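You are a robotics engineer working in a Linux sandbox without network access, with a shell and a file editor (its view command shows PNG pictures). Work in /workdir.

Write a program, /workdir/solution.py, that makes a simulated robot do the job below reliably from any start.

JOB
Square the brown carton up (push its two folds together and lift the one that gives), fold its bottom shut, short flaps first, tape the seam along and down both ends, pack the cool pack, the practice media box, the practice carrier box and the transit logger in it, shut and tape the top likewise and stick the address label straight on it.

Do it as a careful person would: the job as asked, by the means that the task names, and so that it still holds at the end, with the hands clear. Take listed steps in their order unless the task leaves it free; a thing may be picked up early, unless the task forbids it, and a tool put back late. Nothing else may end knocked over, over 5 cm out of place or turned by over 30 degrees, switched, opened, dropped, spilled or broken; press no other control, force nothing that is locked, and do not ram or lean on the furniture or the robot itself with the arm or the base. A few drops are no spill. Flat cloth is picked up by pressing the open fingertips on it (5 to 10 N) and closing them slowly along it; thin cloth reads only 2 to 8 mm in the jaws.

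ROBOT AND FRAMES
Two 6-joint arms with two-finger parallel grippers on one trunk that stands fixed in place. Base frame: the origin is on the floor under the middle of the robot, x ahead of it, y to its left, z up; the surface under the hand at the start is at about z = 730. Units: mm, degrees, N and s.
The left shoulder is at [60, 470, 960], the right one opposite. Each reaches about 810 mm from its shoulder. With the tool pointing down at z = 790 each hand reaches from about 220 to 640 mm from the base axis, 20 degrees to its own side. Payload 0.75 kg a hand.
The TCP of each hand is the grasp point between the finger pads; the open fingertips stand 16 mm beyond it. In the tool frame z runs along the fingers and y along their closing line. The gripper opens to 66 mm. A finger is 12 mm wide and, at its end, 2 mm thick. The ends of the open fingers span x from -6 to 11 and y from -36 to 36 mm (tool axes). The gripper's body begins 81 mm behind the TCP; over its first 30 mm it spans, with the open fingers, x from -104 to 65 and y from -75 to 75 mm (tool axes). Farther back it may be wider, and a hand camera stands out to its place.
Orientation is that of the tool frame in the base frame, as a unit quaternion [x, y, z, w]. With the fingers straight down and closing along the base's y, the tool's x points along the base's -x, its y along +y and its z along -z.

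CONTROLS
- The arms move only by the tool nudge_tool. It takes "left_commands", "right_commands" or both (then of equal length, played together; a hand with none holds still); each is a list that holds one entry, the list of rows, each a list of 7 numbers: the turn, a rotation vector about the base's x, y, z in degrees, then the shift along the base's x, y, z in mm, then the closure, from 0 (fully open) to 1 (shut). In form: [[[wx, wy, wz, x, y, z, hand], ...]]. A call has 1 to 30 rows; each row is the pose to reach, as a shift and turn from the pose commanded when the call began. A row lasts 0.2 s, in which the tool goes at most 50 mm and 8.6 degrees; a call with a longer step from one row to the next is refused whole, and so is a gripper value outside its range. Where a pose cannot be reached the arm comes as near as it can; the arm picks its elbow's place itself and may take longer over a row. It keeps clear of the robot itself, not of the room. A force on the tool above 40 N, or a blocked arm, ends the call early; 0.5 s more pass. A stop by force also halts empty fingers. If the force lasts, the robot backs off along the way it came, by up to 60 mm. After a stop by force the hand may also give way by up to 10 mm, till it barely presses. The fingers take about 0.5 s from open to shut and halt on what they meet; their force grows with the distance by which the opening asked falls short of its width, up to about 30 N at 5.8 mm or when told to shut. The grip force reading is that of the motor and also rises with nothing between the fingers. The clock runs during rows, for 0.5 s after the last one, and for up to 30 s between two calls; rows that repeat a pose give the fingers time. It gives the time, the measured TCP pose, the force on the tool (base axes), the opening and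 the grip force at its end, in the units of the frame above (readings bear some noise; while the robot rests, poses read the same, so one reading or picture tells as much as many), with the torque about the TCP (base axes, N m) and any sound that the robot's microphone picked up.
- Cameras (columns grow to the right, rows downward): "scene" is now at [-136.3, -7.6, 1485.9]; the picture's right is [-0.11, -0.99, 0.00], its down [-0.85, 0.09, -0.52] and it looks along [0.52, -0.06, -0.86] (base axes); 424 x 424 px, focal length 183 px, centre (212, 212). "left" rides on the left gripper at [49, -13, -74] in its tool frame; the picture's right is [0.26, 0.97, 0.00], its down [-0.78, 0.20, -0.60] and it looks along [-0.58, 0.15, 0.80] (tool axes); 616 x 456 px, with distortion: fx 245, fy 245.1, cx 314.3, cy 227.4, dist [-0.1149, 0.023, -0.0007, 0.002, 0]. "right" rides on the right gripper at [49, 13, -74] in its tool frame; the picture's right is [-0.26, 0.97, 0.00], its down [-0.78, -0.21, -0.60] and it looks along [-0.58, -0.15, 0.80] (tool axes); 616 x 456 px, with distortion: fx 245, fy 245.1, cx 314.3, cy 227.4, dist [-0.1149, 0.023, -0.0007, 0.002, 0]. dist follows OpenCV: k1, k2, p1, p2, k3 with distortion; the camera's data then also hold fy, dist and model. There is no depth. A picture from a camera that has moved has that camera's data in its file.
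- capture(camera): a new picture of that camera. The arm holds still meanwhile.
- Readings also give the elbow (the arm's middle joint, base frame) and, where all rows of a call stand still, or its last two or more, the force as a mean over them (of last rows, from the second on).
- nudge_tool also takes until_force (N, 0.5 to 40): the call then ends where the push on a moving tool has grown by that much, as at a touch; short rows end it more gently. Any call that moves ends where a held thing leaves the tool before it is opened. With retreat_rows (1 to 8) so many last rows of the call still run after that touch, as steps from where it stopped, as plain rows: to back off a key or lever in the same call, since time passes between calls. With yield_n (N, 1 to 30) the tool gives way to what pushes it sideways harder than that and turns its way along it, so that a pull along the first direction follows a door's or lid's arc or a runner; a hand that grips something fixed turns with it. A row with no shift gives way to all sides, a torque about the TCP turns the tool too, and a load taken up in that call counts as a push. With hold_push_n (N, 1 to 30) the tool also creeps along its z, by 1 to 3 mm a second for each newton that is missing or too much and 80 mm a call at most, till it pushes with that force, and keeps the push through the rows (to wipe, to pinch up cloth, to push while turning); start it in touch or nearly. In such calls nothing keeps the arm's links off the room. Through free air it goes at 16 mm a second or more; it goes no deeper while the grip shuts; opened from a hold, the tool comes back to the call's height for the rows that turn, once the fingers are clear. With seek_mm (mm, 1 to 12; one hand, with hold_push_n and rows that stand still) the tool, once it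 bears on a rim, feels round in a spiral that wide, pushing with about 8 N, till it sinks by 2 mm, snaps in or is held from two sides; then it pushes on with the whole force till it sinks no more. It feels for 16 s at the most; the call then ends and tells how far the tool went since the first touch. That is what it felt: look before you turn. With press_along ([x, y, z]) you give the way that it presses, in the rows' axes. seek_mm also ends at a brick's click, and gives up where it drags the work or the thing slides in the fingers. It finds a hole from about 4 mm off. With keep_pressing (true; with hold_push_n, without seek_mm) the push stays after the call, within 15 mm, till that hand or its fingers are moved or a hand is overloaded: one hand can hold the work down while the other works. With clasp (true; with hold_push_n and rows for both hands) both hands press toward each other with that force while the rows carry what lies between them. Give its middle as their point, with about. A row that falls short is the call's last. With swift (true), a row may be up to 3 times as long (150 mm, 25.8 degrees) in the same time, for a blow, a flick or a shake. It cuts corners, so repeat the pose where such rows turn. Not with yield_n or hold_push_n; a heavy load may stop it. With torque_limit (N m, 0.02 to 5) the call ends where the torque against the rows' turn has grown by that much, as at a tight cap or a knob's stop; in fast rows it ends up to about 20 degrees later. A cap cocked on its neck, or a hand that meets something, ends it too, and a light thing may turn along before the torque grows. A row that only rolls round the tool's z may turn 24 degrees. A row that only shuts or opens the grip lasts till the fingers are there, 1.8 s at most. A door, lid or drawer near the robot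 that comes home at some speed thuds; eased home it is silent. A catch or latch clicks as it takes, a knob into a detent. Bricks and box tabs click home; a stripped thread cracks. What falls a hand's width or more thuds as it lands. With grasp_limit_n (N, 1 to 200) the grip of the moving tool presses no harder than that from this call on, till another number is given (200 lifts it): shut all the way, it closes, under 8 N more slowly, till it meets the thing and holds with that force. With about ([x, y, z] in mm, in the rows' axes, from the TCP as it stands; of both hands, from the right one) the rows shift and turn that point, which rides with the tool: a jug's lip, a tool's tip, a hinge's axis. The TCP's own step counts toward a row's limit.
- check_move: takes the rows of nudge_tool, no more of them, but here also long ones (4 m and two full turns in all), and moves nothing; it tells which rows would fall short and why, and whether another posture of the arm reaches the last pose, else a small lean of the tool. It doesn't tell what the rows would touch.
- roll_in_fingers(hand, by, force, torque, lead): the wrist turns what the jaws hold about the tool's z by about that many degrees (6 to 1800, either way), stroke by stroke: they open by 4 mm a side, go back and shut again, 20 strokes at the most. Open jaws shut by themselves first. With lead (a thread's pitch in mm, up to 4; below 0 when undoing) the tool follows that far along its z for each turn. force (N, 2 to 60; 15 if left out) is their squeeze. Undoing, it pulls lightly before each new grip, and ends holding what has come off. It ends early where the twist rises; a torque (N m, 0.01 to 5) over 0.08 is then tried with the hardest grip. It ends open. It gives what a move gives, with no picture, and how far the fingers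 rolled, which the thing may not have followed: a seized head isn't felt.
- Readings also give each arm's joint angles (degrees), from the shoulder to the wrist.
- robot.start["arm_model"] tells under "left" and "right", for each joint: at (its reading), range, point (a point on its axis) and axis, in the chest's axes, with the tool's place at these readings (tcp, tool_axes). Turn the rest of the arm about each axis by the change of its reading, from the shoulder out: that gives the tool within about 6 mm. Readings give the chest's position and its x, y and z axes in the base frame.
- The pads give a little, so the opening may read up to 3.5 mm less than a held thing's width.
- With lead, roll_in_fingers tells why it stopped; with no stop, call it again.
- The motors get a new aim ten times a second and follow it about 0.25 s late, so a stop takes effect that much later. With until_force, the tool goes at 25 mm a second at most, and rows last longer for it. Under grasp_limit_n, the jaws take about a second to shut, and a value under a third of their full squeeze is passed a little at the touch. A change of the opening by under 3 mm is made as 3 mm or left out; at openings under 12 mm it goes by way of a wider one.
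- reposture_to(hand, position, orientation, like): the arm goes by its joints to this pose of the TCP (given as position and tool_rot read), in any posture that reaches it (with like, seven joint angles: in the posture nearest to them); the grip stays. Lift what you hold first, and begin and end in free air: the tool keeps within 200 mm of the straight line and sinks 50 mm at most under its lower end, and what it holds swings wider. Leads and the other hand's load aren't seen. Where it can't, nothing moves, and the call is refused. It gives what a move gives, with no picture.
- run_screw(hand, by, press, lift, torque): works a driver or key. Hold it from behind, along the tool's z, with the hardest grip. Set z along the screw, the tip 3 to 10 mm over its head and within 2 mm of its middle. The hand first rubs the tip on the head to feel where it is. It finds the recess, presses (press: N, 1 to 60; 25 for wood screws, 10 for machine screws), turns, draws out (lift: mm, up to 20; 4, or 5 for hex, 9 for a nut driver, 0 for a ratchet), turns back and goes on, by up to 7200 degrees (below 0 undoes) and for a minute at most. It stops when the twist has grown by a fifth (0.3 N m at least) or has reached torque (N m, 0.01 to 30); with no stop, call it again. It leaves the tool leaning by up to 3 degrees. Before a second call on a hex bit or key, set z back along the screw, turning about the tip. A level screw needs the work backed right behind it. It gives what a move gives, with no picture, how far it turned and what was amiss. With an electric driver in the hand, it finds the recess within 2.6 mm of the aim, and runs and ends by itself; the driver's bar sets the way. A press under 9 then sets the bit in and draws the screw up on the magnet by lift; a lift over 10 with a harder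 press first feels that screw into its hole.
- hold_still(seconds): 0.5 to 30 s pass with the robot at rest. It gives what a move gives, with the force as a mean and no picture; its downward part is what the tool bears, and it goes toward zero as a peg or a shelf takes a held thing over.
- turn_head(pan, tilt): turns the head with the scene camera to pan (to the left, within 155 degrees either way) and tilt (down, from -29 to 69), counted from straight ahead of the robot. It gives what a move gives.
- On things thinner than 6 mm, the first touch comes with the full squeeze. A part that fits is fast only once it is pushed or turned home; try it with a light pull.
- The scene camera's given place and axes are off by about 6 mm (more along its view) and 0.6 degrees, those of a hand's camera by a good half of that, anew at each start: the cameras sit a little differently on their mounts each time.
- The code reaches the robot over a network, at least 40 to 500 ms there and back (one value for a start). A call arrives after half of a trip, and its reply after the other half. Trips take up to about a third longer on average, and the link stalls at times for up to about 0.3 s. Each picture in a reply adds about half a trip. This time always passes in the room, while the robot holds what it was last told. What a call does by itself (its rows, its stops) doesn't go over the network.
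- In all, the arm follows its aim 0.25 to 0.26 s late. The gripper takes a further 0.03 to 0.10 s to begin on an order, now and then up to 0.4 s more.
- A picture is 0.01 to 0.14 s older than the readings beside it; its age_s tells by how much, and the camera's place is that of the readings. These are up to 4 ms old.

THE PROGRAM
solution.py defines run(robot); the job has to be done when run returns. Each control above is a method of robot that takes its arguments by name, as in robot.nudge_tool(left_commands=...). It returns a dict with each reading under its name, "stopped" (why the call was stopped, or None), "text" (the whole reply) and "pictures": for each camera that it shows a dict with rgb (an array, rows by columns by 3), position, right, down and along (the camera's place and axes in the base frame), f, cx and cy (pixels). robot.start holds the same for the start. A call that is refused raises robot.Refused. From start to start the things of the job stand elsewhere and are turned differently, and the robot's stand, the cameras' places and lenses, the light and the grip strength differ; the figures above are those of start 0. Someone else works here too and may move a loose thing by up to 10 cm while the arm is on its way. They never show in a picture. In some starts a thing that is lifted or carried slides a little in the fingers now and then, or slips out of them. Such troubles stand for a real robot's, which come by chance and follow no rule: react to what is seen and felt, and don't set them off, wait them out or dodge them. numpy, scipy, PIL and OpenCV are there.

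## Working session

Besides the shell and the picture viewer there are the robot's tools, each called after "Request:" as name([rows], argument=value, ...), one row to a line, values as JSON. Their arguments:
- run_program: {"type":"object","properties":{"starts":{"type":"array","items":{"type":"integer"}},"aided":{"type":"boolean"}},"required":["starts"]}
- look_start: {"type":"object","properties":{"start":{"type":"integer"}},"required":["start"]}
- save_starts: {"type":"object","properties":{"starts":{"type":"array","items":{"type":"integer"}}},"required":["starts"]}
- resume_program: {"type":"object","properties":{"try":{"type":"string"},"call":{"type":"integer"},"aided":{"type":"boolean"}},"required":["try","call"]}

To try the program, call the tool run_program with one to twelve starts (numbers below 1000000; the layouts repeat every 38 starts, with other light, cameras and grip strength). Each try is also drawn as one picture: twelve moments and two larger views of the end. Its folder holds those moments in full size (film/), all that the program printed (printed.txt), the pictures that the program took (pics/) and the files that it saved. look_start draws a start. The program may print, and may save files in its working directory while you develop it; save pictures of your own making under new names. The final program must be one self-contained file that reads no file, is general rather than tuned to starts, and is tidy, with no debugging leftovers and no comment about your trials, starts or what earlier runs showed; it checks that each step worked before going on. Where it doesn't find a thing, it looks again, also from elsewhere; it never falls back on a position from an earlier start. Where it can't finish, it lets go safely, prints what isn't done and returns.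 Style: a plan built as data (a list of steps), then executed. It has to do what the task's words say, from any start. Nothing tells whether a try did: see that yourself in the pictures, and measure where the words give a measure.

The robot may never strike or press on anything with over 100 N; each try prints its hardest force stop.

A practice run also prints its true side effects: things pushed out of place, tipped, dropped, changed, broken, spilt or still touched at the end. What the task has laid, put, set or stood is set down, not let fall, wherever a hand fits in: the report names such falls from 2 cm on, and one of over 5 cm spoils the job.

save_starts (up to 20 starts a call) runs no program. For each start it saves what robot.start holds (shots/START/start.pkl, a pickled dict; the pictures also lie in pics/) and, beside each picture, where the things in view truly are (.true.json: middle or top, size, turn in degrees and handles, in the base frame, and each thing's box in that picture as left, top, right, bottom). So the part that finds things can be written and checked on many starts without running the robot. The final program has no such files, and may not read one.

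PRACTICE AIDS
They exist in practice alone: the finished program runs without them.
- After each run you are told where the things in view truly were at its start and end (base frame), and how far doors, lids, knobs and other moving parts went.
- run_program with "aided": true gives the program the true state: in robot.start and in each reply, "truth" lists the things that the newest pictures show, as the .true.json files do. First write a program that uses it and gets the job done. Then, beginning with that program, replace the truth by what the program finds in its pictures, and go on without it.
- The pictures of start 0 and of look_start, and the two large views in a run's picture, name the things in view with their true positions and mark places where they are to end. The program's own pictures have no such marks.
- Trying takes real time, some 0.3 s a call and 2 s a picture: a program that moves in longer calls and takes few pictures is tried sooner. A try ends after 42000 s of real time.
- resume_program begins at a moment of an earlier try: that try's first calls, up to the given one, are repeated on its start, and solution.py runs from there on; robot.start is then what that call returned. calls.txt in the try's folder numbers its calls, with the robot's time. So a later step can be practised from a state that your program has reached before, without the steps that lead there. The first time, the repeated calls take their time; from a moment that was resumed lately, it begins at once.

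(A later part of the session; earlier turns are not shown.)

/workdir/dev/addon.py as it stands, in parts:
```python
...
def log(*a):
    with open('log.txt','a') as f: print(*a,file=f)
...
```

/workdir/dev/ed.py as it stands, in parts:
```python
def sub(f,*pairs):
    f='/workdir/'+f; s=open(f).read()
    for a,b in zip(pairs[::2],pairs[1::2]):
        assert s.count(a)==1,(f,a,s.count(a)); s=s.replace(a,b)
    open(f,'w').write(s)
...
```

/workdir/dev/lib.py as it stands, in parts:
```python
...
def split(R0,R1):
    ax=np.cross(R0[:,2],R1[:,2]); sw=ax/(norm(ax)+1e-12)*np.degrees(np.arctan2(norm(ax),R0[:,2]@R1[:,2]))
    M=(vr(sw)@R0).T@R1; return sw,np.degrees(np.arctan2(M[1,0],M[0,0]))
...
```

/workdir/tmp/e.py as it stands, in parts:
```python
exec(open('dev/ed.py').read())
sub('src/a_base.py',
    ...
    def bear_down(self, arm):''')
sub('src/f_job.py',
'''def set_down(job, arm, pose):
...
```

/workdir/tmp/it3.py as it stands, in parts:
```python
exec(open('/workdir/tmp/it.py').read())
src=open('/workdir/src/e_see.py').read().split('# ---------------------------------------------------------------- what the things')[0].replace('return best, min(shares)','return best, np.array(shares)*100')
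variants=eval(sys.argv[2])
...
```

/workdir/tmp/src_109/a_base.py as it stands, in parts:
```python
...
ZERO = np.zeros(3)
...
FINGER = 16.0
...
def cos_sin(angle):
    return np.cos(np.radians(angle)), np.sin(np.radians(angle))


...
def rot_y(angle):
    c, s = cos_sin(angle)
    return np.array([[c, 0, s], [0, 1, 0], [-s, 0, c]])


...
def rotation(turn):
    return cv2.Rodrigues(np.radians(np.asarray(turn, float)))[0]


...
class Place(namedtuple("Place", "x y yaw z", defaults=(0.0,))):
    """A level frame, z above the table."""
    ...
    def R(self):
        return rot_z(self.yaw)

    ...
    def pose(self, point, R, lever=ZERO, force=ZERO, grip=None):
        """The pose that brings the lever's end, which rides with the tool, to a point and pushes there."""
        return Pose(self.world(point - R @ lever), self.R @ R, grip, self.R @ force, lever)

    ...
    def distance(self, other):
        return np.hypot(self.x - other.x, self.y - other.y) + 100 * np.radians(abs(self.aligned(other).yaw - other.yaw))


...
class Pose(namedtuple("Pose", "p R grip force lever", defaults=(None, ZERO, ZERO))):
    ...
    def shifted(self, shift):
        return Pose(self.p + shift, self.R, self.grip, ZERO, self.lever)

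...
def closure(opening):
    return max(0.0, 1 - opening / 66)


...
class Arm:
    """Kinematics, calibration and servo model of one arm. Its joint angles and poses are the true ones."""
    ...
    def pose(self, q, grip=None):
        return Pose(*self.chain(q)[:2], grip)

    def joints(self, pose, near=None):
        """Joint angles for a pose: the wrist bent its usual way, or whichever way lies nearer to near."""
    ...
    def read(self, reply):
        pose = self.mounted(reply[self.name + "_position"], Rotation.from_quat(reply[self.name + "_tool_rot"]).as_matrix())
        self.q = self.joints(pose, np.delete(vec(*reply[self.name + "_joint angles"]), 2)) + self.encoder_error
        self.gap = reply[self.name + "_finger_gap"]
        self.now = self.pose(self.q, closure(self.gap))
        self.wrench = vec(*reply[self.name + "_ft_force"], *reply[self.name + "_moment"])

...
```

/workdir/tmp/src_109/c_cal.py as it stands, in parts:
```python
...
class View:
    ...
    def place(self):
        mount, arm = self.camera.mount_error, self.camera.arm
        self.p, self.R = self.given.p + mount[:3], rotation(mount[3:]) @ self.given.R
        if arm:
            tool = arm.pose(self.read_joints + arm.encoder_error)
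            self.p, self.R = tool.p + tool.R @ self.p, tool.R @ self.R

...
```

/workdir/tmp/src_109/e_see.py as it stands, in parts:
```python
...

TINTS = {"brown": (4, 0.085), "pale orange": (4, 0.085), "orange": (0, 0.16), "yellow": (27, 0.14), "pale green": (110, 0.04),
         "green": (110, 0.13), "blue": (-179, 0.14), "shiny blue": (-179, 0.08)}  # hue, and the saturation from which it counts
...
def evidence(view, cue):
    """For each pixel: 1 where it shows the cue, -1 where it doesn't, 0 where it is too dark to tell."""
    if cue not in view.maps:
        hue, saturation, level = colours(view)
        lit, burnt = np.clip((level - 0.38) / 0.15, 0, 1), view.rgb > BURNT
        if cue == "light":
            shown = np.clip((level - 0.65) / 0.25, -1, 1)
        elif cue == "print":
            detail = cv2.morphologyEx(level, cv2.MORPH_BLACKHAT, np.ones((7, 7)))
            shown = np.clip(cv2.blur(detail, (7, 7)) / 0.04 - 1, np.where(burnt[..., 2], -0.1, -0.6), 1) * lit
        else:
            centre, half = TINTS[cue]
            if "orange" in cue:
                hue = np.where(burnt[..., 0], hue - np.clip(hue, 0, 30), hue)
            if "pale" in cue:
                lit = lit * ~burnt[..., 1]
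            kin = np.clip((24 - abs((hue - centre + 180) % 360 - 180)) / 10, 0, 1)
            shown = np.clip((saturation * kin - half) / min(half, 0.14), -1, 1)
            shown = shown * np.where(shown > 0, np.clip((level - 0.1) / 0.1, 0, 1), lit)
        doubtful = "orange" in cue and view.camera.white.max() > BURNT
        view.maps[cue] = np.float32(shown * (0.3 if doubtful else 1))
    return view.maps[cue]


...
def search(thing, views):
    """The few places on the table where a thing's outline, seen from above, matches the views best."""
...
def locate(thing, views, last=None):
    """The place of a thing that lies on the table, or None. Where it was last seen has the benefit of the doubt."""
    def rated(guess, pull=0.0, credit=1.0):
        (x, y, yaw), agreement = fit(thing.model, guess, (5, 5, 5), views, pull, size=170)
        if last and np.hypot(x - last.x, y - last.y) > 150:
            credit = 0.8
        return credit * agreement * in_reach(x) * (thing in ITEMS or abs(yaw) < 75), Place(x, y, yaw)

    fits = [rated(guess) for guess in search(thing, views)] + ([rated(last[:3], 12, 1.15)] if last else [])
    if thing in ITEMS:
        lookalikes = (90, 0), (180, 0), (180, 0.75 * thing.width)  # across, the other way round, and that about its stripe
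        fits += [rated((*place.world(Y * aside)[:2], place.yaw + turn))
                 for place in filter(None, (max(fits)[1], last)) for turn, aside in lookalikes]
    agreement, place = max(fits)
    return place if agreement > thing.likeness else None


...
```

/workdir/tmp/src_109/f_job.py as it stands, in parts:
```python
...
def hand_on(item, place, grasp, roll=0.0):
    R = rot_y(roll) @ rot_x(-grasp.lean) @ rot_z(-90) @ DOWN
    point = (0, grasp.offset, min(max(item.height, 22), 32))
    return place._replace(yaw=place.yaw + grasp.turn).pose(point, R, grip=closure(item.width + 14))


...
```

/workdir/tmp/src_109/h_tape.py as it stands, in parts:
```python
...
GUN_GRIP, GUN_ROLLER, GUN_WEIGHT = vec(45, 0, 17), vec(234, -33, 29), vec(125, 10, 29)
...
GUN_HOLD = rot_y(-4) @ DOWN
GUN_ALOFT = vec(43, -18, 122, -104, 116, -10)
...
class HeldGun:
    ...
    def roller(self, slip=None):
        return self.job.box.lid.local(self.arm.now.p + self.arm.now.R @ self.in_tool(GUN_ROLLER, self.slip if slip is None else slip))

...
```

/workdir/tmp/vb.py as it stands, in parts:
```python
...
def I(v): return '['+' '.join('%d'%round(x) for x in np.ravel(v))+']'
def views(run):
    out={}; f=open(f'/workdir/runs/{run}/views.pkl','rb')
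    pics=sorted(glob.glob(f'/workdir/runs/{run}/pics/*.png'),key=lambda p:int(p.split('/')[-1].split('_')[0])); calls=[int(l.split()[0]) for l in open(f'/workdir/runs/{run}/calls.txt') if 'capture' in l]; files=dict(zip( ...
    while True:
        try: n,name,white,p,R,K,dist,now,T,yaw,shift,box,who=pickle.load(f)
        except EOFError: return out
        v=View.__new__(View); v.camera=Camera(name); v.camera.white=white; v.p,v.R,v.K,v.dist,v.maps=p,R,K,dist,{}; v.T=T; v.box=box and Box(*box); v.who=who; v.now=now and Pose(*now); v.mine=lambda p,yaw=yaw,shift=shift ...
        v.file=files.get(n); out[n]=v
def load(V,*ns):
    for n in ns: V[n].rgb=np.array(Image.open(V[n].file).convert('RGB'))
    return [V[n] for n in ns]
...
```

```bash
cd /workdir && python3 - <<'E'
exec(open('dev/ed.py').read())
sub('src/f_job.py','''    point = (0, grasp.offset, min(max(item.height, 22), 32))
    return place._replace(yaw=place.yaw + grasp.turn).pose(point, R, grip=closure(item.width + 14))''',
'''    point = (-FINGER * R[0, 2], grasp.offset, min(max(item.height, 22), 32))
    return place._replace(yaw=place.yaw + grasp.turn).pose(point, R, grip=closure(item.width + 18))''')
sub('src/e_see.py','"pale green": (110, 0.04)','"pale green": (97, 0.035)',
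'''kin = np.clip((24 - abs(''','''kin = np.clip((max(24, 1.1 / half) - abs(''',
'''    return place if agreement > thing.likeness else None''','''    stayed = last and place.distance(last) < 10
    return place if agreement > thing.likeness * (0.7 if stayed else 1) else None''')
E
python3 - <<'E'
exec(open('/workdir/tmp/vb.py').read())
arm=Arm('right')
class J: pass
for name,P in (('78',Place(362,-444,-6)),('88',Place(416,-402,18)),('122',Place(343,-356,1)),('56',Place(359,-327,-6))):
  for sl,oh in((0,0),(2,0),(2,12),(10,12)):
    head=(GUN_ROLLER+X*16-GUN_GRIP+X*oh)@rotation((0,sl,0)).T@GUN_HOLD; al=head-(GUN_ROLLER-GUN_GRIP)@GUN_HOLD
    if not sl: al=ZERO
    out=[]
    for aside in (0,60):
        c,s=cos_sin(72); p=Place(255,P.y+aside,0).pose(GUN_GRIP*(1,1,c)+Z*204*s,rot_y(72)@GUN_HOLD,al,grip=1)
        out+=[I(arm.joints(p)),I(arm.joints(p.shifted((-105,0,86))))]
    print(name,sl,oh,*out)
print(arm.pose(GUN_ALOFT))
E
grep -n -A22 "SHORT 365" runs/109_start78/log.txt | sed 's/l\[[^r]*r\[/r[/' | cut -c1-150 | tail -17
```

```text
78 0 0 [3 28 101 4 118 3] [5 2 121 5 124 5] [11 30 99 12 118 10] [15 4 119 17 123 15]
78 2 0 [3 27 100 4 121 3] [5 1 119 5 128 5] [11 28 98 12 121 11] [15 3 117 17 126 16]
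78 2 12 [4 25 101 4 122 3] [5 -1 119 6 130 5] [11 26 99 13 122 11] [15 1 117 18 128 17]
78 10 12 [3 29 92 4 127 4] [4 3 112 5 132 5] [11 30 90 13 127 12] [14 5 110 17 131 17]
88 0 0 [9 29 100 10 118 8] [12 3 120 13 123 12] [17 31 96 18 119 15] [22 6 116 24 122 22]
88 2 0 [9 27 99 10 121 9] [12 2 118 14 127 13] [17 29 95 18 121 16] [22 5 114 25 125 23]
88 2 12 [9 26 99 10 122 9] [12 0 118 14 129 14] [17 28 96 19 122 17] [22 3 114 25 126 24]
88 10 12 [9 29 91 10 127 9] [11 4 111 14 132 13] [16 31 87 18 127 17] [20 7 107 25 130 24]
122 0 0 [15 30 97 16 118 13] [20 5 117 22 122 19] [22 33 92 24 119 21] [29 9 112 31 120 28]
122 2 0 [15 29 96 16 121 14] [19 4 115 22 125 21] [22 32 91 24 121 22] [28 8 110 32 123 30]
122 2 12 [15 27 97 17 122 15] [20 2 115 23 127 22] [22 30 91 25 122 23] [29 7 110 33 124 31]
122 10 12 [14 31 88 16 127 16] [18 6 108 22 130 22] [21 34 83 25 127 24] [27 10 103 32 128 32]
56 0 0 [19 32 95 20 119 17] [24 7 115 26 121 24] [26 35 89 27 119 24] [32 12 108 35 119 32]
56 2 0 [19 30 94 20 121 18] [24 6 113 27 124 25] [25 34 87 28 122 26] [32 11 107 36 122 34]
56 2 12 [19 28 94 21 122 19] [24 4 113 28 126 27] [26 32 88 28 123 26] [33 9 106 37 123 36]
56 10 12 [18 32 86 21 127 19] [22 8 106 27 129 27] [24 36 79 29 128 28] [30 13 99 36 127 36]
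Pose(p=array([ 310.9, -474.1, 1254.5]), R=array([[-0.9, -0.2,  0.3],
       [-0.2, -0.4, -0.9],
       [ 0.3, -0.9,  0.3]]), grip=None, force=array([0., 0., 0.]), lever=array([0., 0., 0.]))
282-373 528 t put_gun_back:1782 r[-330 -223 109]e[1 0 -9]g22  roller[-265 -282 -61] 
283-  SHORT 374 right hand arm can: row 1 (row 1: joint 5 at its end (1 is at the shoulder); short by 4.0 mm and 1.0 degrees)
284-376 530 s put_gun_back:1783 r[-326 -225 112]e[5 -2 -7]g22  roller[-255 -282 -57] 
285-378 539 m put_gun_back:1784 r[-148 -299 -133]e[1 -3 5]g22  roller[9 -407 -139] 
286-379 540 m set_down:1093 r[-122 -309 -158]e[1 0 3]g22  roller[32 -418 -138] 
287-381 542 s set_down:1094 r[-121 -309 -162]e[1 0 -1]g22  roller[32 -418 -143] 
288-382 543 m set_down:1096 r[-122 -310 -172]e[1 -1 4]g22  roller[32 -420 -151] 
289-383 544 m set_down:1099 r[-124 -310 -175]e[-1 -1 1]g38  
290-384 546 m set_down:1100 r[-125 -306 -104]e[-3 3 -3]g38  
291-385 551 t let_go:2094 r[-183 -314 72]e[-1 -1 -1]  
292-  box [410 -112 18 126] s-1 [90 90 90 90] 0.99 T[409 -117 20 126] p90 r-0 s-2 bb90 fb90 lb90 rb90
293-389 558 t inspect:1420 r[-1 -184 58]e[-1 1 1]  
294-  box [407 -114 20 126] s-1 [85 89 90 91] 0.98 T[409 -117 20 126] p90 r-0 s-2 bb90 fb90 lb90 rb90
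295-393 560 t inspect:1420 r[-2 -186 56]e[-2 -1 -1]  
296-  box [408 -114 20 126] s-1 [85 89 85 90] 0.98 T[409 -117 20 126] p90 r-0 s-2 bb90 fb90 lb90 rb90
297-  bare []
298-== 8 turn the carton over call 397 clock 561 03:44:37
```

```bash
cd /workdir && grep -h "SHORT" runs/10*/log.txt runs/09*/log.txt | sed 's/[0-9.]\+/N/g' | sort | uniq -c | sort -rn | head; grep -H -B1 "right hand): the held thing left" runs/*/log.txt | grep -v '!!' | sed 's/l\[[^r]*r\[/r[/' | grep -B1 STOP | grep -v "^--" | cut -c6-120 | grep -v STOP; echo; grep -c "grip_gun" runs/09[0-9]*/log.txt runs/10*/log.txt | awk -F: '{s+=$2} END {print s}'
```

```text
     14   SHORT N right hand arm can: row N (row N: joint N at its end (N is at the shoulder); short by N mm and N degrees)
      3   SHORT N left hand  rm can: row N (row N: joint N, N at its end (N is at the shoulder); short by N mm and N degrees)
      1   SHORT N left hand  rm can: row N (row N: joint N at its end (N is at the shoulder); short by N mm and N degrees)
096_start4/log.txt-  gun [-2.   1.5] [1 5 6] T[-2 0 0 0 -2]
103_start16/log.txt-334 507 t put_back:1736 r[-308 -190 106]e[1 0 1]g19  roller[-233 -256 -65] 
107_start88/log.txt-  gun [-0.5  0.5] [0 2 2] T[0 1 13 0 0]
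109_start78/log.txt-639 909 t take_gun:1770 r[318 -489 530]e[1 -1 1]g18  roller[-16 -311 394] 

85
```

```bash
cd /workdir && grep -h -A12 "right hand): the held thing left" runs/107_start88/log.txt | sed 's/l\[[^r]*r\[/r[/' | cut -c1-140 | head -24; grep -H "left hand): the held thing left" runs/10*/log.txt | grep STOP | cut -c6-50; sed -n 485,500p runs/109_start78/log.txt | sed 's/l\[[^r]*r\[/r[/' | cut -c1-140
```

```text
  STOP 959 stopped in row 29 (right hand): the held thing left the tool; the commanded pose is now the measured one
!! stopped in row 29 (right hand): the held thing left the tool
960 1381 m let_go:2077 r[-204 -227 28]e[0 1 0]g12  
961 1383 m let_go:2078 r[-181 -233 42]e[1 1 -3]g12  
962 1384 m let_go:2079 r[-177 -259 63]e[12 -1 -25]g12  
963 1391 t let_go:2083 r[-149 -313 72]e[1 -1 -1]  
964 1393 t find_fallen_gun:1791 r[-66 -218 90]e[-1 1 -2]  
967 1396 t find_fallen_gun:1791 r[-180 -455 52]e[1 -1 2]  
970 1398 t find_fallen_gun:1791 r[-150 -313 74]e[0 0 1]  
973 1404 t fetch_fallen_gun:1813 r[-204 -241 -77]e[1 1 1]g50  
976 1407 m fetch_fallen_gun:1816 r[-209 -241 -131]e[-2 -1 -1]g50  
979 1409 m fetch_fallen_gun:1816 r[-209 -241 -174]e[-4 0 -2]g50  
980 1411 m grip_gun:1737 r[-210 -242 -175]e[-4 -1 -3]g22  
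  gun [-0.5  3. ] [1 10 2] T[1 1 11 -1 1]
100_start15/log.txt:  STOP 71 stopped in row 
100_start15/log.txt:  STOP 494 stopped in row
101_start4/log.txt:  STOP 57 stopped in row 5
101_start7/log.txt:  STOP 83 stopped in row 5
101_start9/log.txt:  STOP 41 stopped in row 5
102_start9/log.txt:  STOP 40 stopped in row 5
103_start14/log.txt:  STOP 58 stopped in row 
105_start39/log.txt:  STOP 55 stopped in row 
107_start80/log.txt:  STOP 479 stopped in row
642 915 m let_go:2085 r[-78 -284 437]e[2 -1 -2]g12  
643 916 m let_go:2086 r[-97 -271 436]e[-4 -5 2]g12  
644 918 m let_go:2087 r[-105 -292 436]e[-3 -3 2]g12  
645 925 t let_go:2094 r[-169 -318 145]e[-2 -4 -1]  
646 927 t find_fallen_gun:1801 r[-77 -227 169]e[-2 0 3]  
649 929 t find_fallen_gun:1801 r[-208 -455 124]e[0 -1 1]  
652 931 t find_fallen_gun:1801 r[-168 -316 147]e[-1 -1 1]  
655 935 m let_go:2085 r[-168 -316 148]e[0 0 1]  
656 936 m let_go:2086 r[-164 -302 176]e[0 1 -1]  
657 937 m let_go:2087 r[-171 -327 177]e[2 -1 1]  
658 939 t let_go:2094 r[-166 -315 146]e[1 -1 -1]  
659 940 t find_fallen_gun:1801 r[-77 -225 165]e[-2 3 -1]  
662 943 t find_fallen_gun:1801 r[-207 -454 125]e[0 -1 2]  
665 945 t find_fallen_gun:1801 r[-167 -316 147]e[-1 -1 0]  
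668 948 m let_go:2085 r[-167 -316 147]e[0 -1 0]  
669 950 m let_go:2086 r[-166 -304 176]e[-1 0 0]  
```

View /workdir/runs/109_start78/film.png

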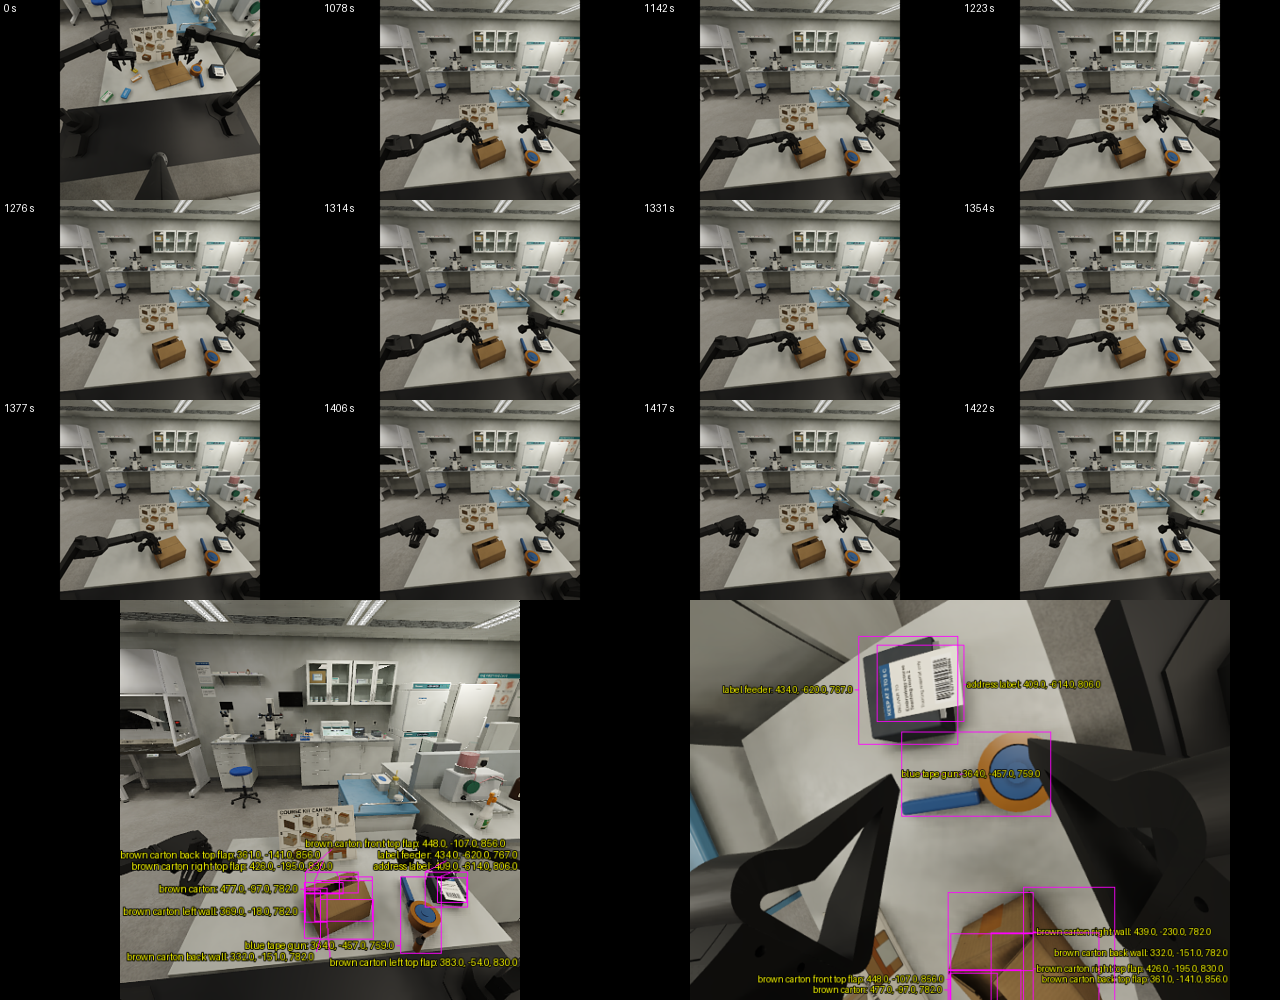

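```bash
cd /workdir && cat dev/tq.sh; grep -n "!!\|== 17\|== 7 \|bare" runs/109_start56/log.txt runs/109_start119/log.txt runs/109_start86/log.txt | cut -c6-120; L=$(grep -n -m1 "no tape" runs/109_start56/log.txt | cut -d: -f1); sed -n "$((L-42)),$((L))p" runs/109_start56/log.txt | sed 's/l\[[^r]*r\[[^]]*\]//; s/:[0-9]\+//' | cut -c1-130
```

```text
#!/bin/bash
# usage: tq.sh RUN fromcall tocall
awk -v a=$2 -v b=$3 '/^[0-9]/{on=($1>=a&&$1<=b)} on' /workdir/runs/$1/log.txt | grep -v "^  box" | sed -E 's/^([0-9]+) [0-9]+ [mst] ([a-z_]+):[0-9]*([0-9]{2}) l\[[^r]*r\[[^]]*\]/\1 \2:\3 /; s/T\[([0-9 -]*)\] p.*/B[\1]/; s/b\[[^]]*\]//; s/  +/ /g' | awk '{printf "%s%s", (/^ /?"":"\n"), $0}' | sed -E 's/gun \[([^]]*)\] \[[^]]*\]/gun(\1)/' | cut -c1-${4:-170}; echo
109_start56/log.txt:104:== 7 tape the bottom call 155 clock 213 03:37:34
109_start56/log.txt:232:  bare []
109_start56/log.txt:386:== 17 tape the top call 502 clock 716 03:48:15
109_start56/log.txt:435:!! no tape comes off the gun
109_start56/log.txt:492:!! no tape comes off the gun
109_start56/log.txt:607:!! stopped in row 18 (right hand): the force on the tool passed its limit at 40 N
109_start56/log.txt:712:  bare []
109_start119/log.txt:137:== 7 tape the bottom call 195 clock 267 03:38:20
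109_start119/log.txt:186:!! no tape comes off the gun
109_start119/log.txt:314:  bare []
109_start119/log.txt:468:== 17 tape the top call 595 clock 895 03:52:02
109_start119/log.txt:578:  bare [(-113.5, -32), (-113.5, -40)]
109_start119/log.txt:579:!! the tape has gaps
109_start119/log.txt:632:!! the roller is caught
109_start119/log.txt:749:  bare []
109_start86/log.txt:136:== 7 tape the bottom call 200 clock 277 03:38:27
109_start86/log.txt:244:  bare [(113.5, -40)]
109_start86/log.txt:245:!! the tape has gaps
109_start86/log.txt:366:  bare []
109_start86/log.txt:520:== 17 tape the top call 672 clock 980 03:54:25
109_start86/log.txt:628:  bare []
513 732 m slide_box e[2 1 -2]  
514 732 m slide_box e[2 0 -1]  
515 735 m slide_box e[1 0 -2]  
  box [403 -124 18 52] s-1 [46 53 88 90] 0.98 T[403 -119 18 52] p-90 r0 s-1 bb90 fb90 lb89 rb89 bt44 ft51 lt87 rt86
519 739 t tape_seam e[4 0 1]  
521 748 t tape_seam e[4 -1 1]  
  box [401 -120 18 52] s-1 [46 53 88 90] 0.98 T[403 -119 18 52] p-90 r-0 s-1 bb90 rb89 bt44 ft51 lt87 rt86
525 749 m tape_seam e[4 -1 1]  
526 750 s tape_seam e[4 -1 1]  
527 753 m tape_seam e[4 -1 1]  
  box [402 -120 20 52] s-1 [90 90 90 90] 0.98 T[404 -119 18 52] p-90 r-0 s-1 bb90 rb89 bt89 ft90 lt90 rt90
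531 757 t take_gun e[1 2 -1]g38  
  find tape gun [366 -335 -6] T[364 -334 -7 29 0]
534 758 m take_gun e[0 1 0]g38  
  find tape gun [365 -335 -6] T[364 -334 -7 29 0]
536 758 s take_gun e[0 1 0]g38  
537 760 m take_gun e[-1 0 -1]g38  
  find tape gun [365 -335 -7] T[364 -334 -7 29 0]
539 760 s take_gun e[-1 0 -1]g38  
540 762 m take_gun e[0 -1 0]g38  
541 763 m ease e[0 0 0]g38  
542 764 m grip_gun e[0 0 0]g20  
  gun [-0.2 -0.5] [0 -2 1] T[0 1 11 0 0]
545 774 m take_gun e[-1 0 2]g19  roller[-220 -202 7] 
547 782 t take_gun e[0 -2 2]g19  roller[-17 -313 400] 
549 789 t tape_seam e[1 0 3]g19  roller[2 -149 73] 
  gun [-3.1  1.9] [4 7 10] T[0 1 9 -3 0]
552 792 m up_the_end e[0 2 3]g19  roller[2 -138 -47] 
553 793 s up_the_end e[0 0 0]g19  roller[0 -141 -50] 
554 796 m up_the_end e[0 9 0]g21 rip roller[-1 -117 -50] 
555 799 m up_the_end e[0 11 -1]g21  roller[-1 -113 -9] 
556 800 m up_the_end e[-1 -2 2]g19  roller[-4 -142 -48] 
557 801 s up_the_end e[0 1 -2]g19  roller[-6 -142 -52] 
558 804 m up_the_end e[1 9 0]g21 snap, rip roller[-4 -113 -51] 
559 807 m up_the_end e[2 12 -3]g21  roller[-6 -111 -12] 
560 808 m up_the_end e[1 0 -2]g19  roller[4 -142 -52] 
560 808 s up_the_end e[1 0 -2]g19  roller[4 -142 -52] 
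561 811 m up_the_end e[1 8 0]g21  roller[4 -113 -51] 
562 814 m up_the_end e[0 11 -2]g21  roller[0 -109 -10] 
563 816 m withdraw e[2 1 1]g19  roller[6 -135 -10] 
564 819 m withdraw e[2 -1 -2]g19  roller[4 -136 33] 
564 819 s withdraw e[2 -1 -2]g19  roller[4 -136 33] 
!! no tape comes off the gun
```

```bash
cd /workdir && cat > dev/ue.py <<'E'
import glob,re,sys
for f in sorted(glob.glob('/workdir/runs/%s_start*/log.txt'%sys.argv[1])):
    L=open(f).read().split('\n'); out=None; step=''
    for i,l in enumerate(L):
        if l.startswith('=='): step=l.split()[1]
        if ' m up_the_end' in l:
            if out is None: out=[f.split('/')[3][9:]+'/'+step+' '+re.sub(r'\s+',' ',L[i-1].split(']')[0][7:])+' T'+L[i-1].split('T')[-1]]
            if ' s up_the_end' in L[i+1]: continue
            m=re.search(r'r\[[^]]*\]e(\[[^]]*\])g(\d+)(F\[[^]]*\])?(b\[[^]]*\])? (.*) roller(\[.*\])',l)
            out.append(f'{m[6]}g{m[2]}'+m[5].replace('rip','R').replace('snap','S').replace(', ',''))
        elif out and 'up_the_end' not in l: print(*out); out=None
E
python3 dev/ue.py 109; python3 dev/ue.py 107 | awk 'NF>15'
```

```text
115/7 5.3 1.9 T[6 0 12 7 -1] [-1 -123 -52]g20R [-5 -119 -13]g20RR
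115/17 -0.3 0.8 T[-2 0 11 1 0] [-2 -121 -51]g20R [-4 -120 -11]g20RR
118/7 3.5 1.1 T[1 1 10 4 0] [1 -122 -47]g20R [-2 -119 -8]g20RR
118/17 5.4 1.6 T[3 2 10 7 -1] [-2 -121 -50]g20R [-4 -118 -9]g20RR
119/7 -0.8 1.6 T[4 -1 12 2 0] [-1 -118 -48]g20 [-4 -113 -9]g21 [-4 -115 -49]g20 [-8 -110 -10]g21 [1 -109 -51]g21 [-1 -103 -12]g22
119/7 5.3 1.6 T[7 -1 11 8 0] [-3 -117 -51]g20 [-6 -112 -12]g21 [-7 -113 -51]g21 [-10 -109 -12]g21 [1 -109 -51]g21 [-3 -104 -12]g22R
119/17 7.5 2.5 T[10 -2 11 10 1] [-2 -117 -50]g20 [-5 -114 -10]g21R
119/17 -5.7 2.2 T[9 -2 16 -3 0] [-2 -114 -49]g20R [-3 -112 -8]g21RR
119/17 -4.8 3.2 T[5 -2 15 -2 0] [-3 -116 -53]g20R [-5 -113 -11]g21R
120/7 6.1 0.9 T[1 1 11 8 0] [-3 -121 -51]g20R [-6 -119 -11]g20RR
120/17 4.8 1.5 T[3 2 10 7 0] [0 -121 -51]g20R [-3 -118 -10]g20R
122/7 5.2 1.1 T[0 0 9 7 -1] [-4 -119 -51]g20R [-6 -116 -11]g20 [-8 -117 -51]g20 [-11 -114 -11]g20 [0 -111 -50]g21 [-3 -107 -11]g21R
122/17 0.6 1.  T[5 0 15 4 -1] [-1 -116 -51]g19R [-4 -114 -11]g19R
128/7 5.6 0.6 T[3 3 10 7 -1] [1 -121 -48]g20R [-1 -118 -9]g20RR
128/17  6. -0.1 T[1 2 10 6 -1] [2 -120 -51]g20R [0 -119 -10]g20SRSRR
56/7 5.3 2.5 T[1 1 8 7 1] [-2 -119 -51]g21R [-6 -115 -11]g21R
56/17 -3.1 1.9 T[0 1 9 -3 0] [-1 -117 -50]g21R [-1 -113 -9]g21 [-4 -113 -51]g21SR [-6 -111 -12]g21 [4 -113 -51]g21 [0 -109 -10]g21
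56/17 -1.1 1.4 T[1 1 10 1 0] [-3 -113 -51]g21R [-5 -112 -10]g21 [-1 -114 -45]g21 [-5 -111 -5]g21 [4 -110 -50]g21 [-1 -106 -10]g21
56/17 1.4 0.1 T[-3 0 8 1 0] [-4 -117 -50]g21R [-5 -115 -7]g21RR
56/17 -11.3 0.2 T[-3 1 9 -11 1] [0 -115 -50]g20R [0 -112 -10]g20R
76/7 5.2 0.6 T[1 0 12 6 0] [-2 -121 -52]g20R [-4 -120 -12]g20RR
76/17 5.8 0.4 T[4 0 14 8 -1] [-2 -120 -52]g19R [-3 -119 -9]g19RR
78/7 3.7 0.9 T[-3 1 9 3 0] [-4 -118 -54]g22 [-7 -114 -15]g22R
86/7 6. 0.4 T[-1 0 9 7 0] [0 -119 -48]g20R [-4 -116 -9]g21RR
86/7 4.4 0.3 T[2 0 9 7 -1] [-1 -120 -47]g20R [-4 -116 -6]g20RR
86/17 4.1 0.6 T[4 1 9 6 -1] [-1 -117 -51]g20R [-4 -113 -10]g20RR
88/7 4.7 2.  T[5 0 13 7 -1] [-1 -120 -51]g20R [-5 -116 -11]g21RR
88/17 -3. 1.7 T[4 0 16 0 0] [0 -119 -50]g19R [-3 -116 -11]g20RR
95/7 4.4 1.4 T[3 -1 11 7 -1] [-2 -122 -52]g20R [-6 -118 -12]g20RR
17/7 5.8 0.8 T[5 4 10 8 -1] [-1 -120 -52] R[7 -127 -52]w[8 2] T[419 -116 20 126] p90 r0 s-2 bb90 fb90 lb90 rb90 held[443 -272 11 359 97]g20 [-6 -115 -11] R[3 -130 -12]w[8 4] T[419 -116 20 126] p90 r0 s-2 bb90 fb90 lb90 rb90 held[441 -268 4 400 97]g20RR
17/17 -1.7 1.2 T[2 3 10 0 0] [-2 -118 -51] R[8 -125 -50]w[1 3] T[409 -121 18 52] p-90 r0 s-2 bt90 ft90 lt90 rt90 held[457 -267 -37 290 91]g20R [-5 -116 -9] R[10 -127 -9]w[2 4] T[409 -121 18 52] p-90 r0 s-2 bt90 ft90 lt90 rt90 held[455 -265 -28 331 92]g20RR
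52/7 4.3 1.1 T[-1 0 9 4 1] [-1 -119 -50] R[0 -128 -49]w[4 3] T[416 -116 19 126] p90 r0 s-3 bb90 fb89 lb90 rb90 held[446 -267 -1 365 94]g21R [-3 -115 -10] R[-1 -127 -10]w[4 4] T[416 -116 19 126] p90 r0 s-3 bb90 fb89 lb90 rb90 held[445 -264 -11 404 94]g21R
52/17 0.4 1.3 T[3 2 10 2 0] [-2 -117 -50] R[10 -126 -50]w[4 3] T[407 -120 18 52] p-90 r0 s-2 bt90 ft90 lt90 rt90 held[450 -270 3 289 93]g20R [-2 -115 -9] R[12 -123 -9]w[5 3] T[407 -120 18 52] p-90 r0 s-2 bt90 ft90 lt90 rt90 held[449 -269 2 330 94]g20 [-3 -115 -48] R[17 -124 -49]w[6 4] T[407 -120 18 52] p-90 r0 s-2 bt90 ft90 lt90 rt90 held[444 -269 7 290 97]g20 [-5 -114 -9] R[17 -123 -10]w[7 3] T[407 -120 18 52] p-90 r0 s-2 bt90 ft90 lt90 rt90 held[442 -267 1 329 96]g20R
52/17 0.7 1.4 T[2 2 11 3 0] [-1 -118 -51] R[10 -128 -50]w[4 4] T[410 -124 18 52] p-90 r0 s-2 bt90 ft90 lt90 rt90 held[453 -271 -7 290 93]g20R [-2 -116 -9] R[10 -127 -8]w[4 4] T[410 -124 18 52] p-90 r0 s-2 bt90 ft90 lt90 rt90 held[451 -270 -9 332 94]g20R
56/7 5. 3. T[0 0 10 7 2] [-3 -119 -52] R[3 -126 -50]w[6 5] T[412 -117 17 126] p90 r0 s-0 bb90 fb89 lb90 rb90 held[431 -265 -12 363 95]g21R [-6 -114 -10] R[1 -124 -10]w[7 6] T[412 -117 17 126] p90 r0 s-0 bb90 fb89 lb90 rb90 held[430 -261 -20 404 95]g22R
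56/17 -3.5 1.1 T[-1 1 10 -1 0] [1 -117 -50] R[12 -125 -48]w[-1 3] T[407 -120 18 52] p-90 r0 s-1 bt90 ft90 lt90 rt90 held[456 -267 -14 292 92]g20R [-1 -115 -11] R[11 -125 -9]w[0 4] T[407 -120 18 52] p-90 r0 s-1 bt90 ft90 lt90 rt90 held[456 -264 -28 331 92]g20 [-3 -113 -50] R[16 -124 -50]w[2 4] T[407 -120 18 52] p-90 r0 s-1 bt90 ft90 lt90 rt90 held[448 -264 -5 289 95]g21 [-6 -110 -11] R[17 -124 -12]w[3 5] T[407 -120 18 52] p-90 r0 s-1 bt90 ft90 lt90 rt90 held[447 -261 -13 328 95]g21R
76/7 2.7 0.2 T[2 0 12 4 0] [-1 -122 -51] R[1 -125 -50]w[4 1] T[408 -118 17 126] p90 r0 s-0 bb90 fb90 lb90 rb90 held[441 -274 16 362 93]g20R [-4 -120 -9] R[-3 -126 -9]w[3 2] T[408 -118 17 126] p90 r0 s-0 bb90 fb90 lb90 rb90 held[440 -273 10 404 93]g20RR
76/17 9.1 1.6 T[5 1 15 12 1] [-2 -124 -52] R[4 -124 -47]w[12 1] T[412 -117 20 52] p-90 r0 s-0 bt90 ft90 lt90 rt90 held[432 -277 16 289 98]g19R [-3 -122 -10] R[3 -124 -7]w[12 2] T[412 -117 20 52] p-90 r0 s-0 bt90 ft90 lt90 rt90 held[431 -275 13 330 98]g19RR
8/7 4.3 0.9 T[4 -5 11 6 0] [1 -122 -52] R[8 -120 -49]w[7 2] T[411 -111 19 126] p90 r0 s-0 bb90 fb90 lb90 rb90 held[443 -268 15 361 96]g20R [-4 -118 -12] R[5 -121 -12]w[7 3] T[411 -111 19 126] p90 r0 s-0 bb90 fb90 lb90 rb90 held[441 -265 7 401 96]g20R
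8/17 5.3 0.9 T[2 -4 11 7 0] [0 -121 -51] R[6 -120 -49]w[7 2] T[409 -114 19 52] p-90 r0 s-0 bt90 ft90 lt90 rt90 held[439 -272 17 289 97]g20R [-2 -121 -12] R[4 -119 -10]w[7 2] T[409 -114 19 52] p-90 r0 s-0 bt90 ft90 lt90 rt90 held[438 -269 10 329 96]g20RR
80/7 4.4 0.8 T[4 4 9 6 0] [-1 -121 -51] R[6 -129 -51]w[6 2] T[415 -118 19 126] p90 r0 s-2 bb90 fb90 lb90 rb90 held[445 -274 12 361 96]g20R [-5 -116 -12] R[3 -130 -14]w[7 4] T[415 -118 19 126] p90 r0 s-2 bb90 fb90 lb90 rb90 held[442 -270 0 399 96]g20RR
80/17  0.4 -1.1 T[-1 3 9 0 -1] [1 -115 -49] R[4 -126 -49]w[1 2] T[408 -118 18 52] p-90 r0 s-2 bt90 ft90 lt90 rt90 held[456 -271 39 290 91]g20R [-1 -114 -7] R[3 -126 -8]w[1 2] T[408 -118 18 52] p-90 r0 s-2 bt90 ft90 lt90 rt90 held[454 -271 29 331 91]g20RR
81/7 5.6 1.  T[3 -1 12 6 0] [-2 -120 -53] R[2 -122 -51]w[7 2] T[410 -115 19 126] p90 r0 s-2 bb90 fb90 lb90 rb90 held[439 -273 14 360 97]g20R [-4 -118 -13] R[0 -122 -12]w[7 2] T[410 -115 19 126] p90 r0 s-2 bb90 fb90 lb90 rb90 held[439 -271 10 399 96]g20R
81/17 3.8 1.4 T[6 -1 12 6 0] [-1 -121 -52] R[6 -122 -51]w[6 2] T[408 -116 19 52] p-90 r0 s-2 bt90 ft90 lt90 rt90 held[440 -270 10 287 95]g20RSR [-3 -120 -12] R[4 -122 -12]w[6 2] T[408 -116 19 52] p-90 r0 s-2 bt90 ft90 lt90 rt90 held[439 -268 4 327 95]g20SRR
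82/7 12.9 -8.  T[9 1 13 25 0] [-6 -102 -51] R[27 -127 -63]w[25 1] T[412 -117 20 126] p90 r0 s-0 bb90 fb90 lb90 rb90 held[429 -299 34 337 108]g19 [-8 -102 -11] R[25 -124 -22]w[25 0] T[412 -117 20 126] p90 r0 s-0 bb90 fb90 lb90 rb90 held[429 -299 34 378 108]g19 [-10 -102 -51] R[22 -125 -63]w[24 0] T[412 -117 20 126] p90 r0 s-0 bb90 fb90 lb90 rb90 held[425 -299 33 337 108]g19 [-13 -98 -11] R[21 -126 -25]w[24 2] T[412 -117 20 126] p90 r0 s-0 bb90 fb90 lb90 rb90 held[423 -295 30 377 108]g19 [-2 -97 -51] R[32 -126 -63]w[24 2] T[412 -117 20 126] p90 r0 s-0 bb90 fb90 lb90 rb90 held[430 -289 27 338 108]g19 [-5 -96 -12] R[31 -124 -24]w[25 2] T[412 -117 20 126] p90 r0 s-0 bb90 fb90 lb90 rb90 held[429 -288 26 377 108]g19
82/7 3.4 1.  T[5 1 11 6 0] [-2 -121 -46] R[6 -127 -48]w[6 2] T[408 -105 18 126] p90 r0 s-0 bb90 fb90 lb90 rb90 held[436 -260 9 365 95]g20R [-5 -117 -8] R[3 -126 -9]w[6 4] T[408 -105 18 126] p90 r0 s-0 bb90 fb90 lb90 rb90 held[433 -257 0 403 95]g20RR
82/17 4.8 0.6 T[2 1 12 7 -1] [-2 -120 -52] R[6 -125 -50]w[7 2] T[410 -117 20 52] p-90 r-0 s-0 bt90 ft90 lt90 rt90 held[439 -274 16 288 97]g20R [-5 -116 -12] R[5 -127 -11]w[8 3] T[410 -117 20 52] p-90 r-0 s-0 bt90 ft90 lt90 rt90 held[437 -270 8 327 97]g20SRSRR
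86/7 2.9 0.4 T[3 1 10 5 -1] [0 -120 -52] R[10 -126 -51]w[6 2] T[413 -116 19 126] p90 r0 s-2 bb90 fb90 lb90 rb90 held[449 -271 14 361 95]g20R [-4 -116 -12] R[7 -126 -12]w[6 3] T[413 -116 19 126] p90 r0 s-2 bb90 fb90 lb90 rb90 held[447 -269 8 400 95]g20RR
86/17 3.9 0.4 T[5 1 10 6 -1] [2 -117 -49] R[12 -123 -48]w[7 2] T[411 -117 19 52] p-90 r-0 s-2 bt90 ft90 lt90 rt90 held[446 -273 19 289 97]g20R [-4 -115 -9] R[8 -123 -9]w[7 2] T[411 -117 19 52] p-90 r-0 s-2 bt90 ft90 lt90 rt90 held[443 -271 13 329 96]g20R
88/7 5.3 0.9 T[-3 0 12 6 0] [-1 -119 -51] R[2 -125 -47]w[6 3] T[405 -117 17 126] p90 r0 s-0 bb90 fb90 lb90 rb90 held[428 -272 8 365 96]g20R [-4 -115 -12] R[-1 -126 -8]w[6 4] T[405 -117 17 126] p90 r0 s-0 bb90 fb90 lb90 rb90 held[426 -269 -1 405 96]g21RR
88/7 3.1 1.1 T[2 0 12 5 -1] [-1 -121 -49] R[7 -123 -46]w[6 2] T[409 -123 17 126] p90 r0 s-0 bb90 fb90 lb90 rb90 held[429 -282 14 366 95]g20R [-4 -117 -9] R[6 -124 -8]w[6 3] T[409 -123 17 126] p90 r0 s-0 bb90 fb90 lb90 rb90 held[427 -278 3 405 95]g20RR
88/7 3.4 1.1 T[2 0 12 6 -1] [0 -121 -47] R[7 -124 -45]w[6 2] T[411 -127 17 126] p90 r0 s-0 bb90 fb90 lb90 rb90 held[431 -285 13 367 96]g20R [-3 -117 -7] R[7 -126 -6]w[7 4] T[411 -127 17 126] p90 r0 s-0 bb90 fb90 lb90 rb90 held[429 -281 2 406 96]g20RR
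88/7 -1.4 1.2 T[5 0 17 2 0] [-2 -123 -50] R[6 -122 -44]w[2 1] T[416 -133 17 126] p90 r0 s-0 bb90 fb90 lb90 rb90 held[448 -290 14 369 92]g19R [-4 -120 -9] R[6 -123 -4]w[3 2] T[416 -133 17 126] p90 r0 s-0 bb90 fb90 lb90 rb90 held[446 -288 2 409 92]g19RR
92/7 4. 0.6 T[3 2 12 5 -1] [0 -120 -48] R[4 -126 -48]w[6 2] T[417 -112 22 126] p90 r0 s-2 bb90 fb90 lb90 rb90 held[455 -265 15 364 96]g20R [-3 -116 -10] R[3 -125 -10]w[6 3] T[417 -112 22 126] p90 r0 s-2 bb90 fb90 lb90 rb90 held[454 -262 7 402 95]g20RR
92/17 1. 1.8 T[2 2 10 3 0] [-1 -121 -50] R[6 -126 -50]w[3 3] T[409 -120 19 52] p-90 r0 s-2 bt90 ft90 lt90 rt90 held[452 -268 -8 290 92]g20R [-3 -120 -12] R[6 -125 -11]w[3 3] T[409 -120 19 52] p-90 r0 s-2 bt90 ft90 lt90 rt90 held[450 -265 -24 329 92]g20RR
```

```bash
cd /workdir && python3 - <<'E'
exec(open('tmp/vb.py').read())
V=views('109_start56')
ns=[n for n in sorted(V) if V[n].who[0]=='inspect' and V[n].camera.name=='right' and n>560]
print(ns)
vs=load(V,*ns[:4])
Image.fromarray(np.hstack([cv2.resize(v.rgb[::-1,::-1][120:456,150:500],None,fx=.9,fy=.9) for v in vs])).save('tmp/m.png')
E
```

```text
[589, 659, 784, 902]
```

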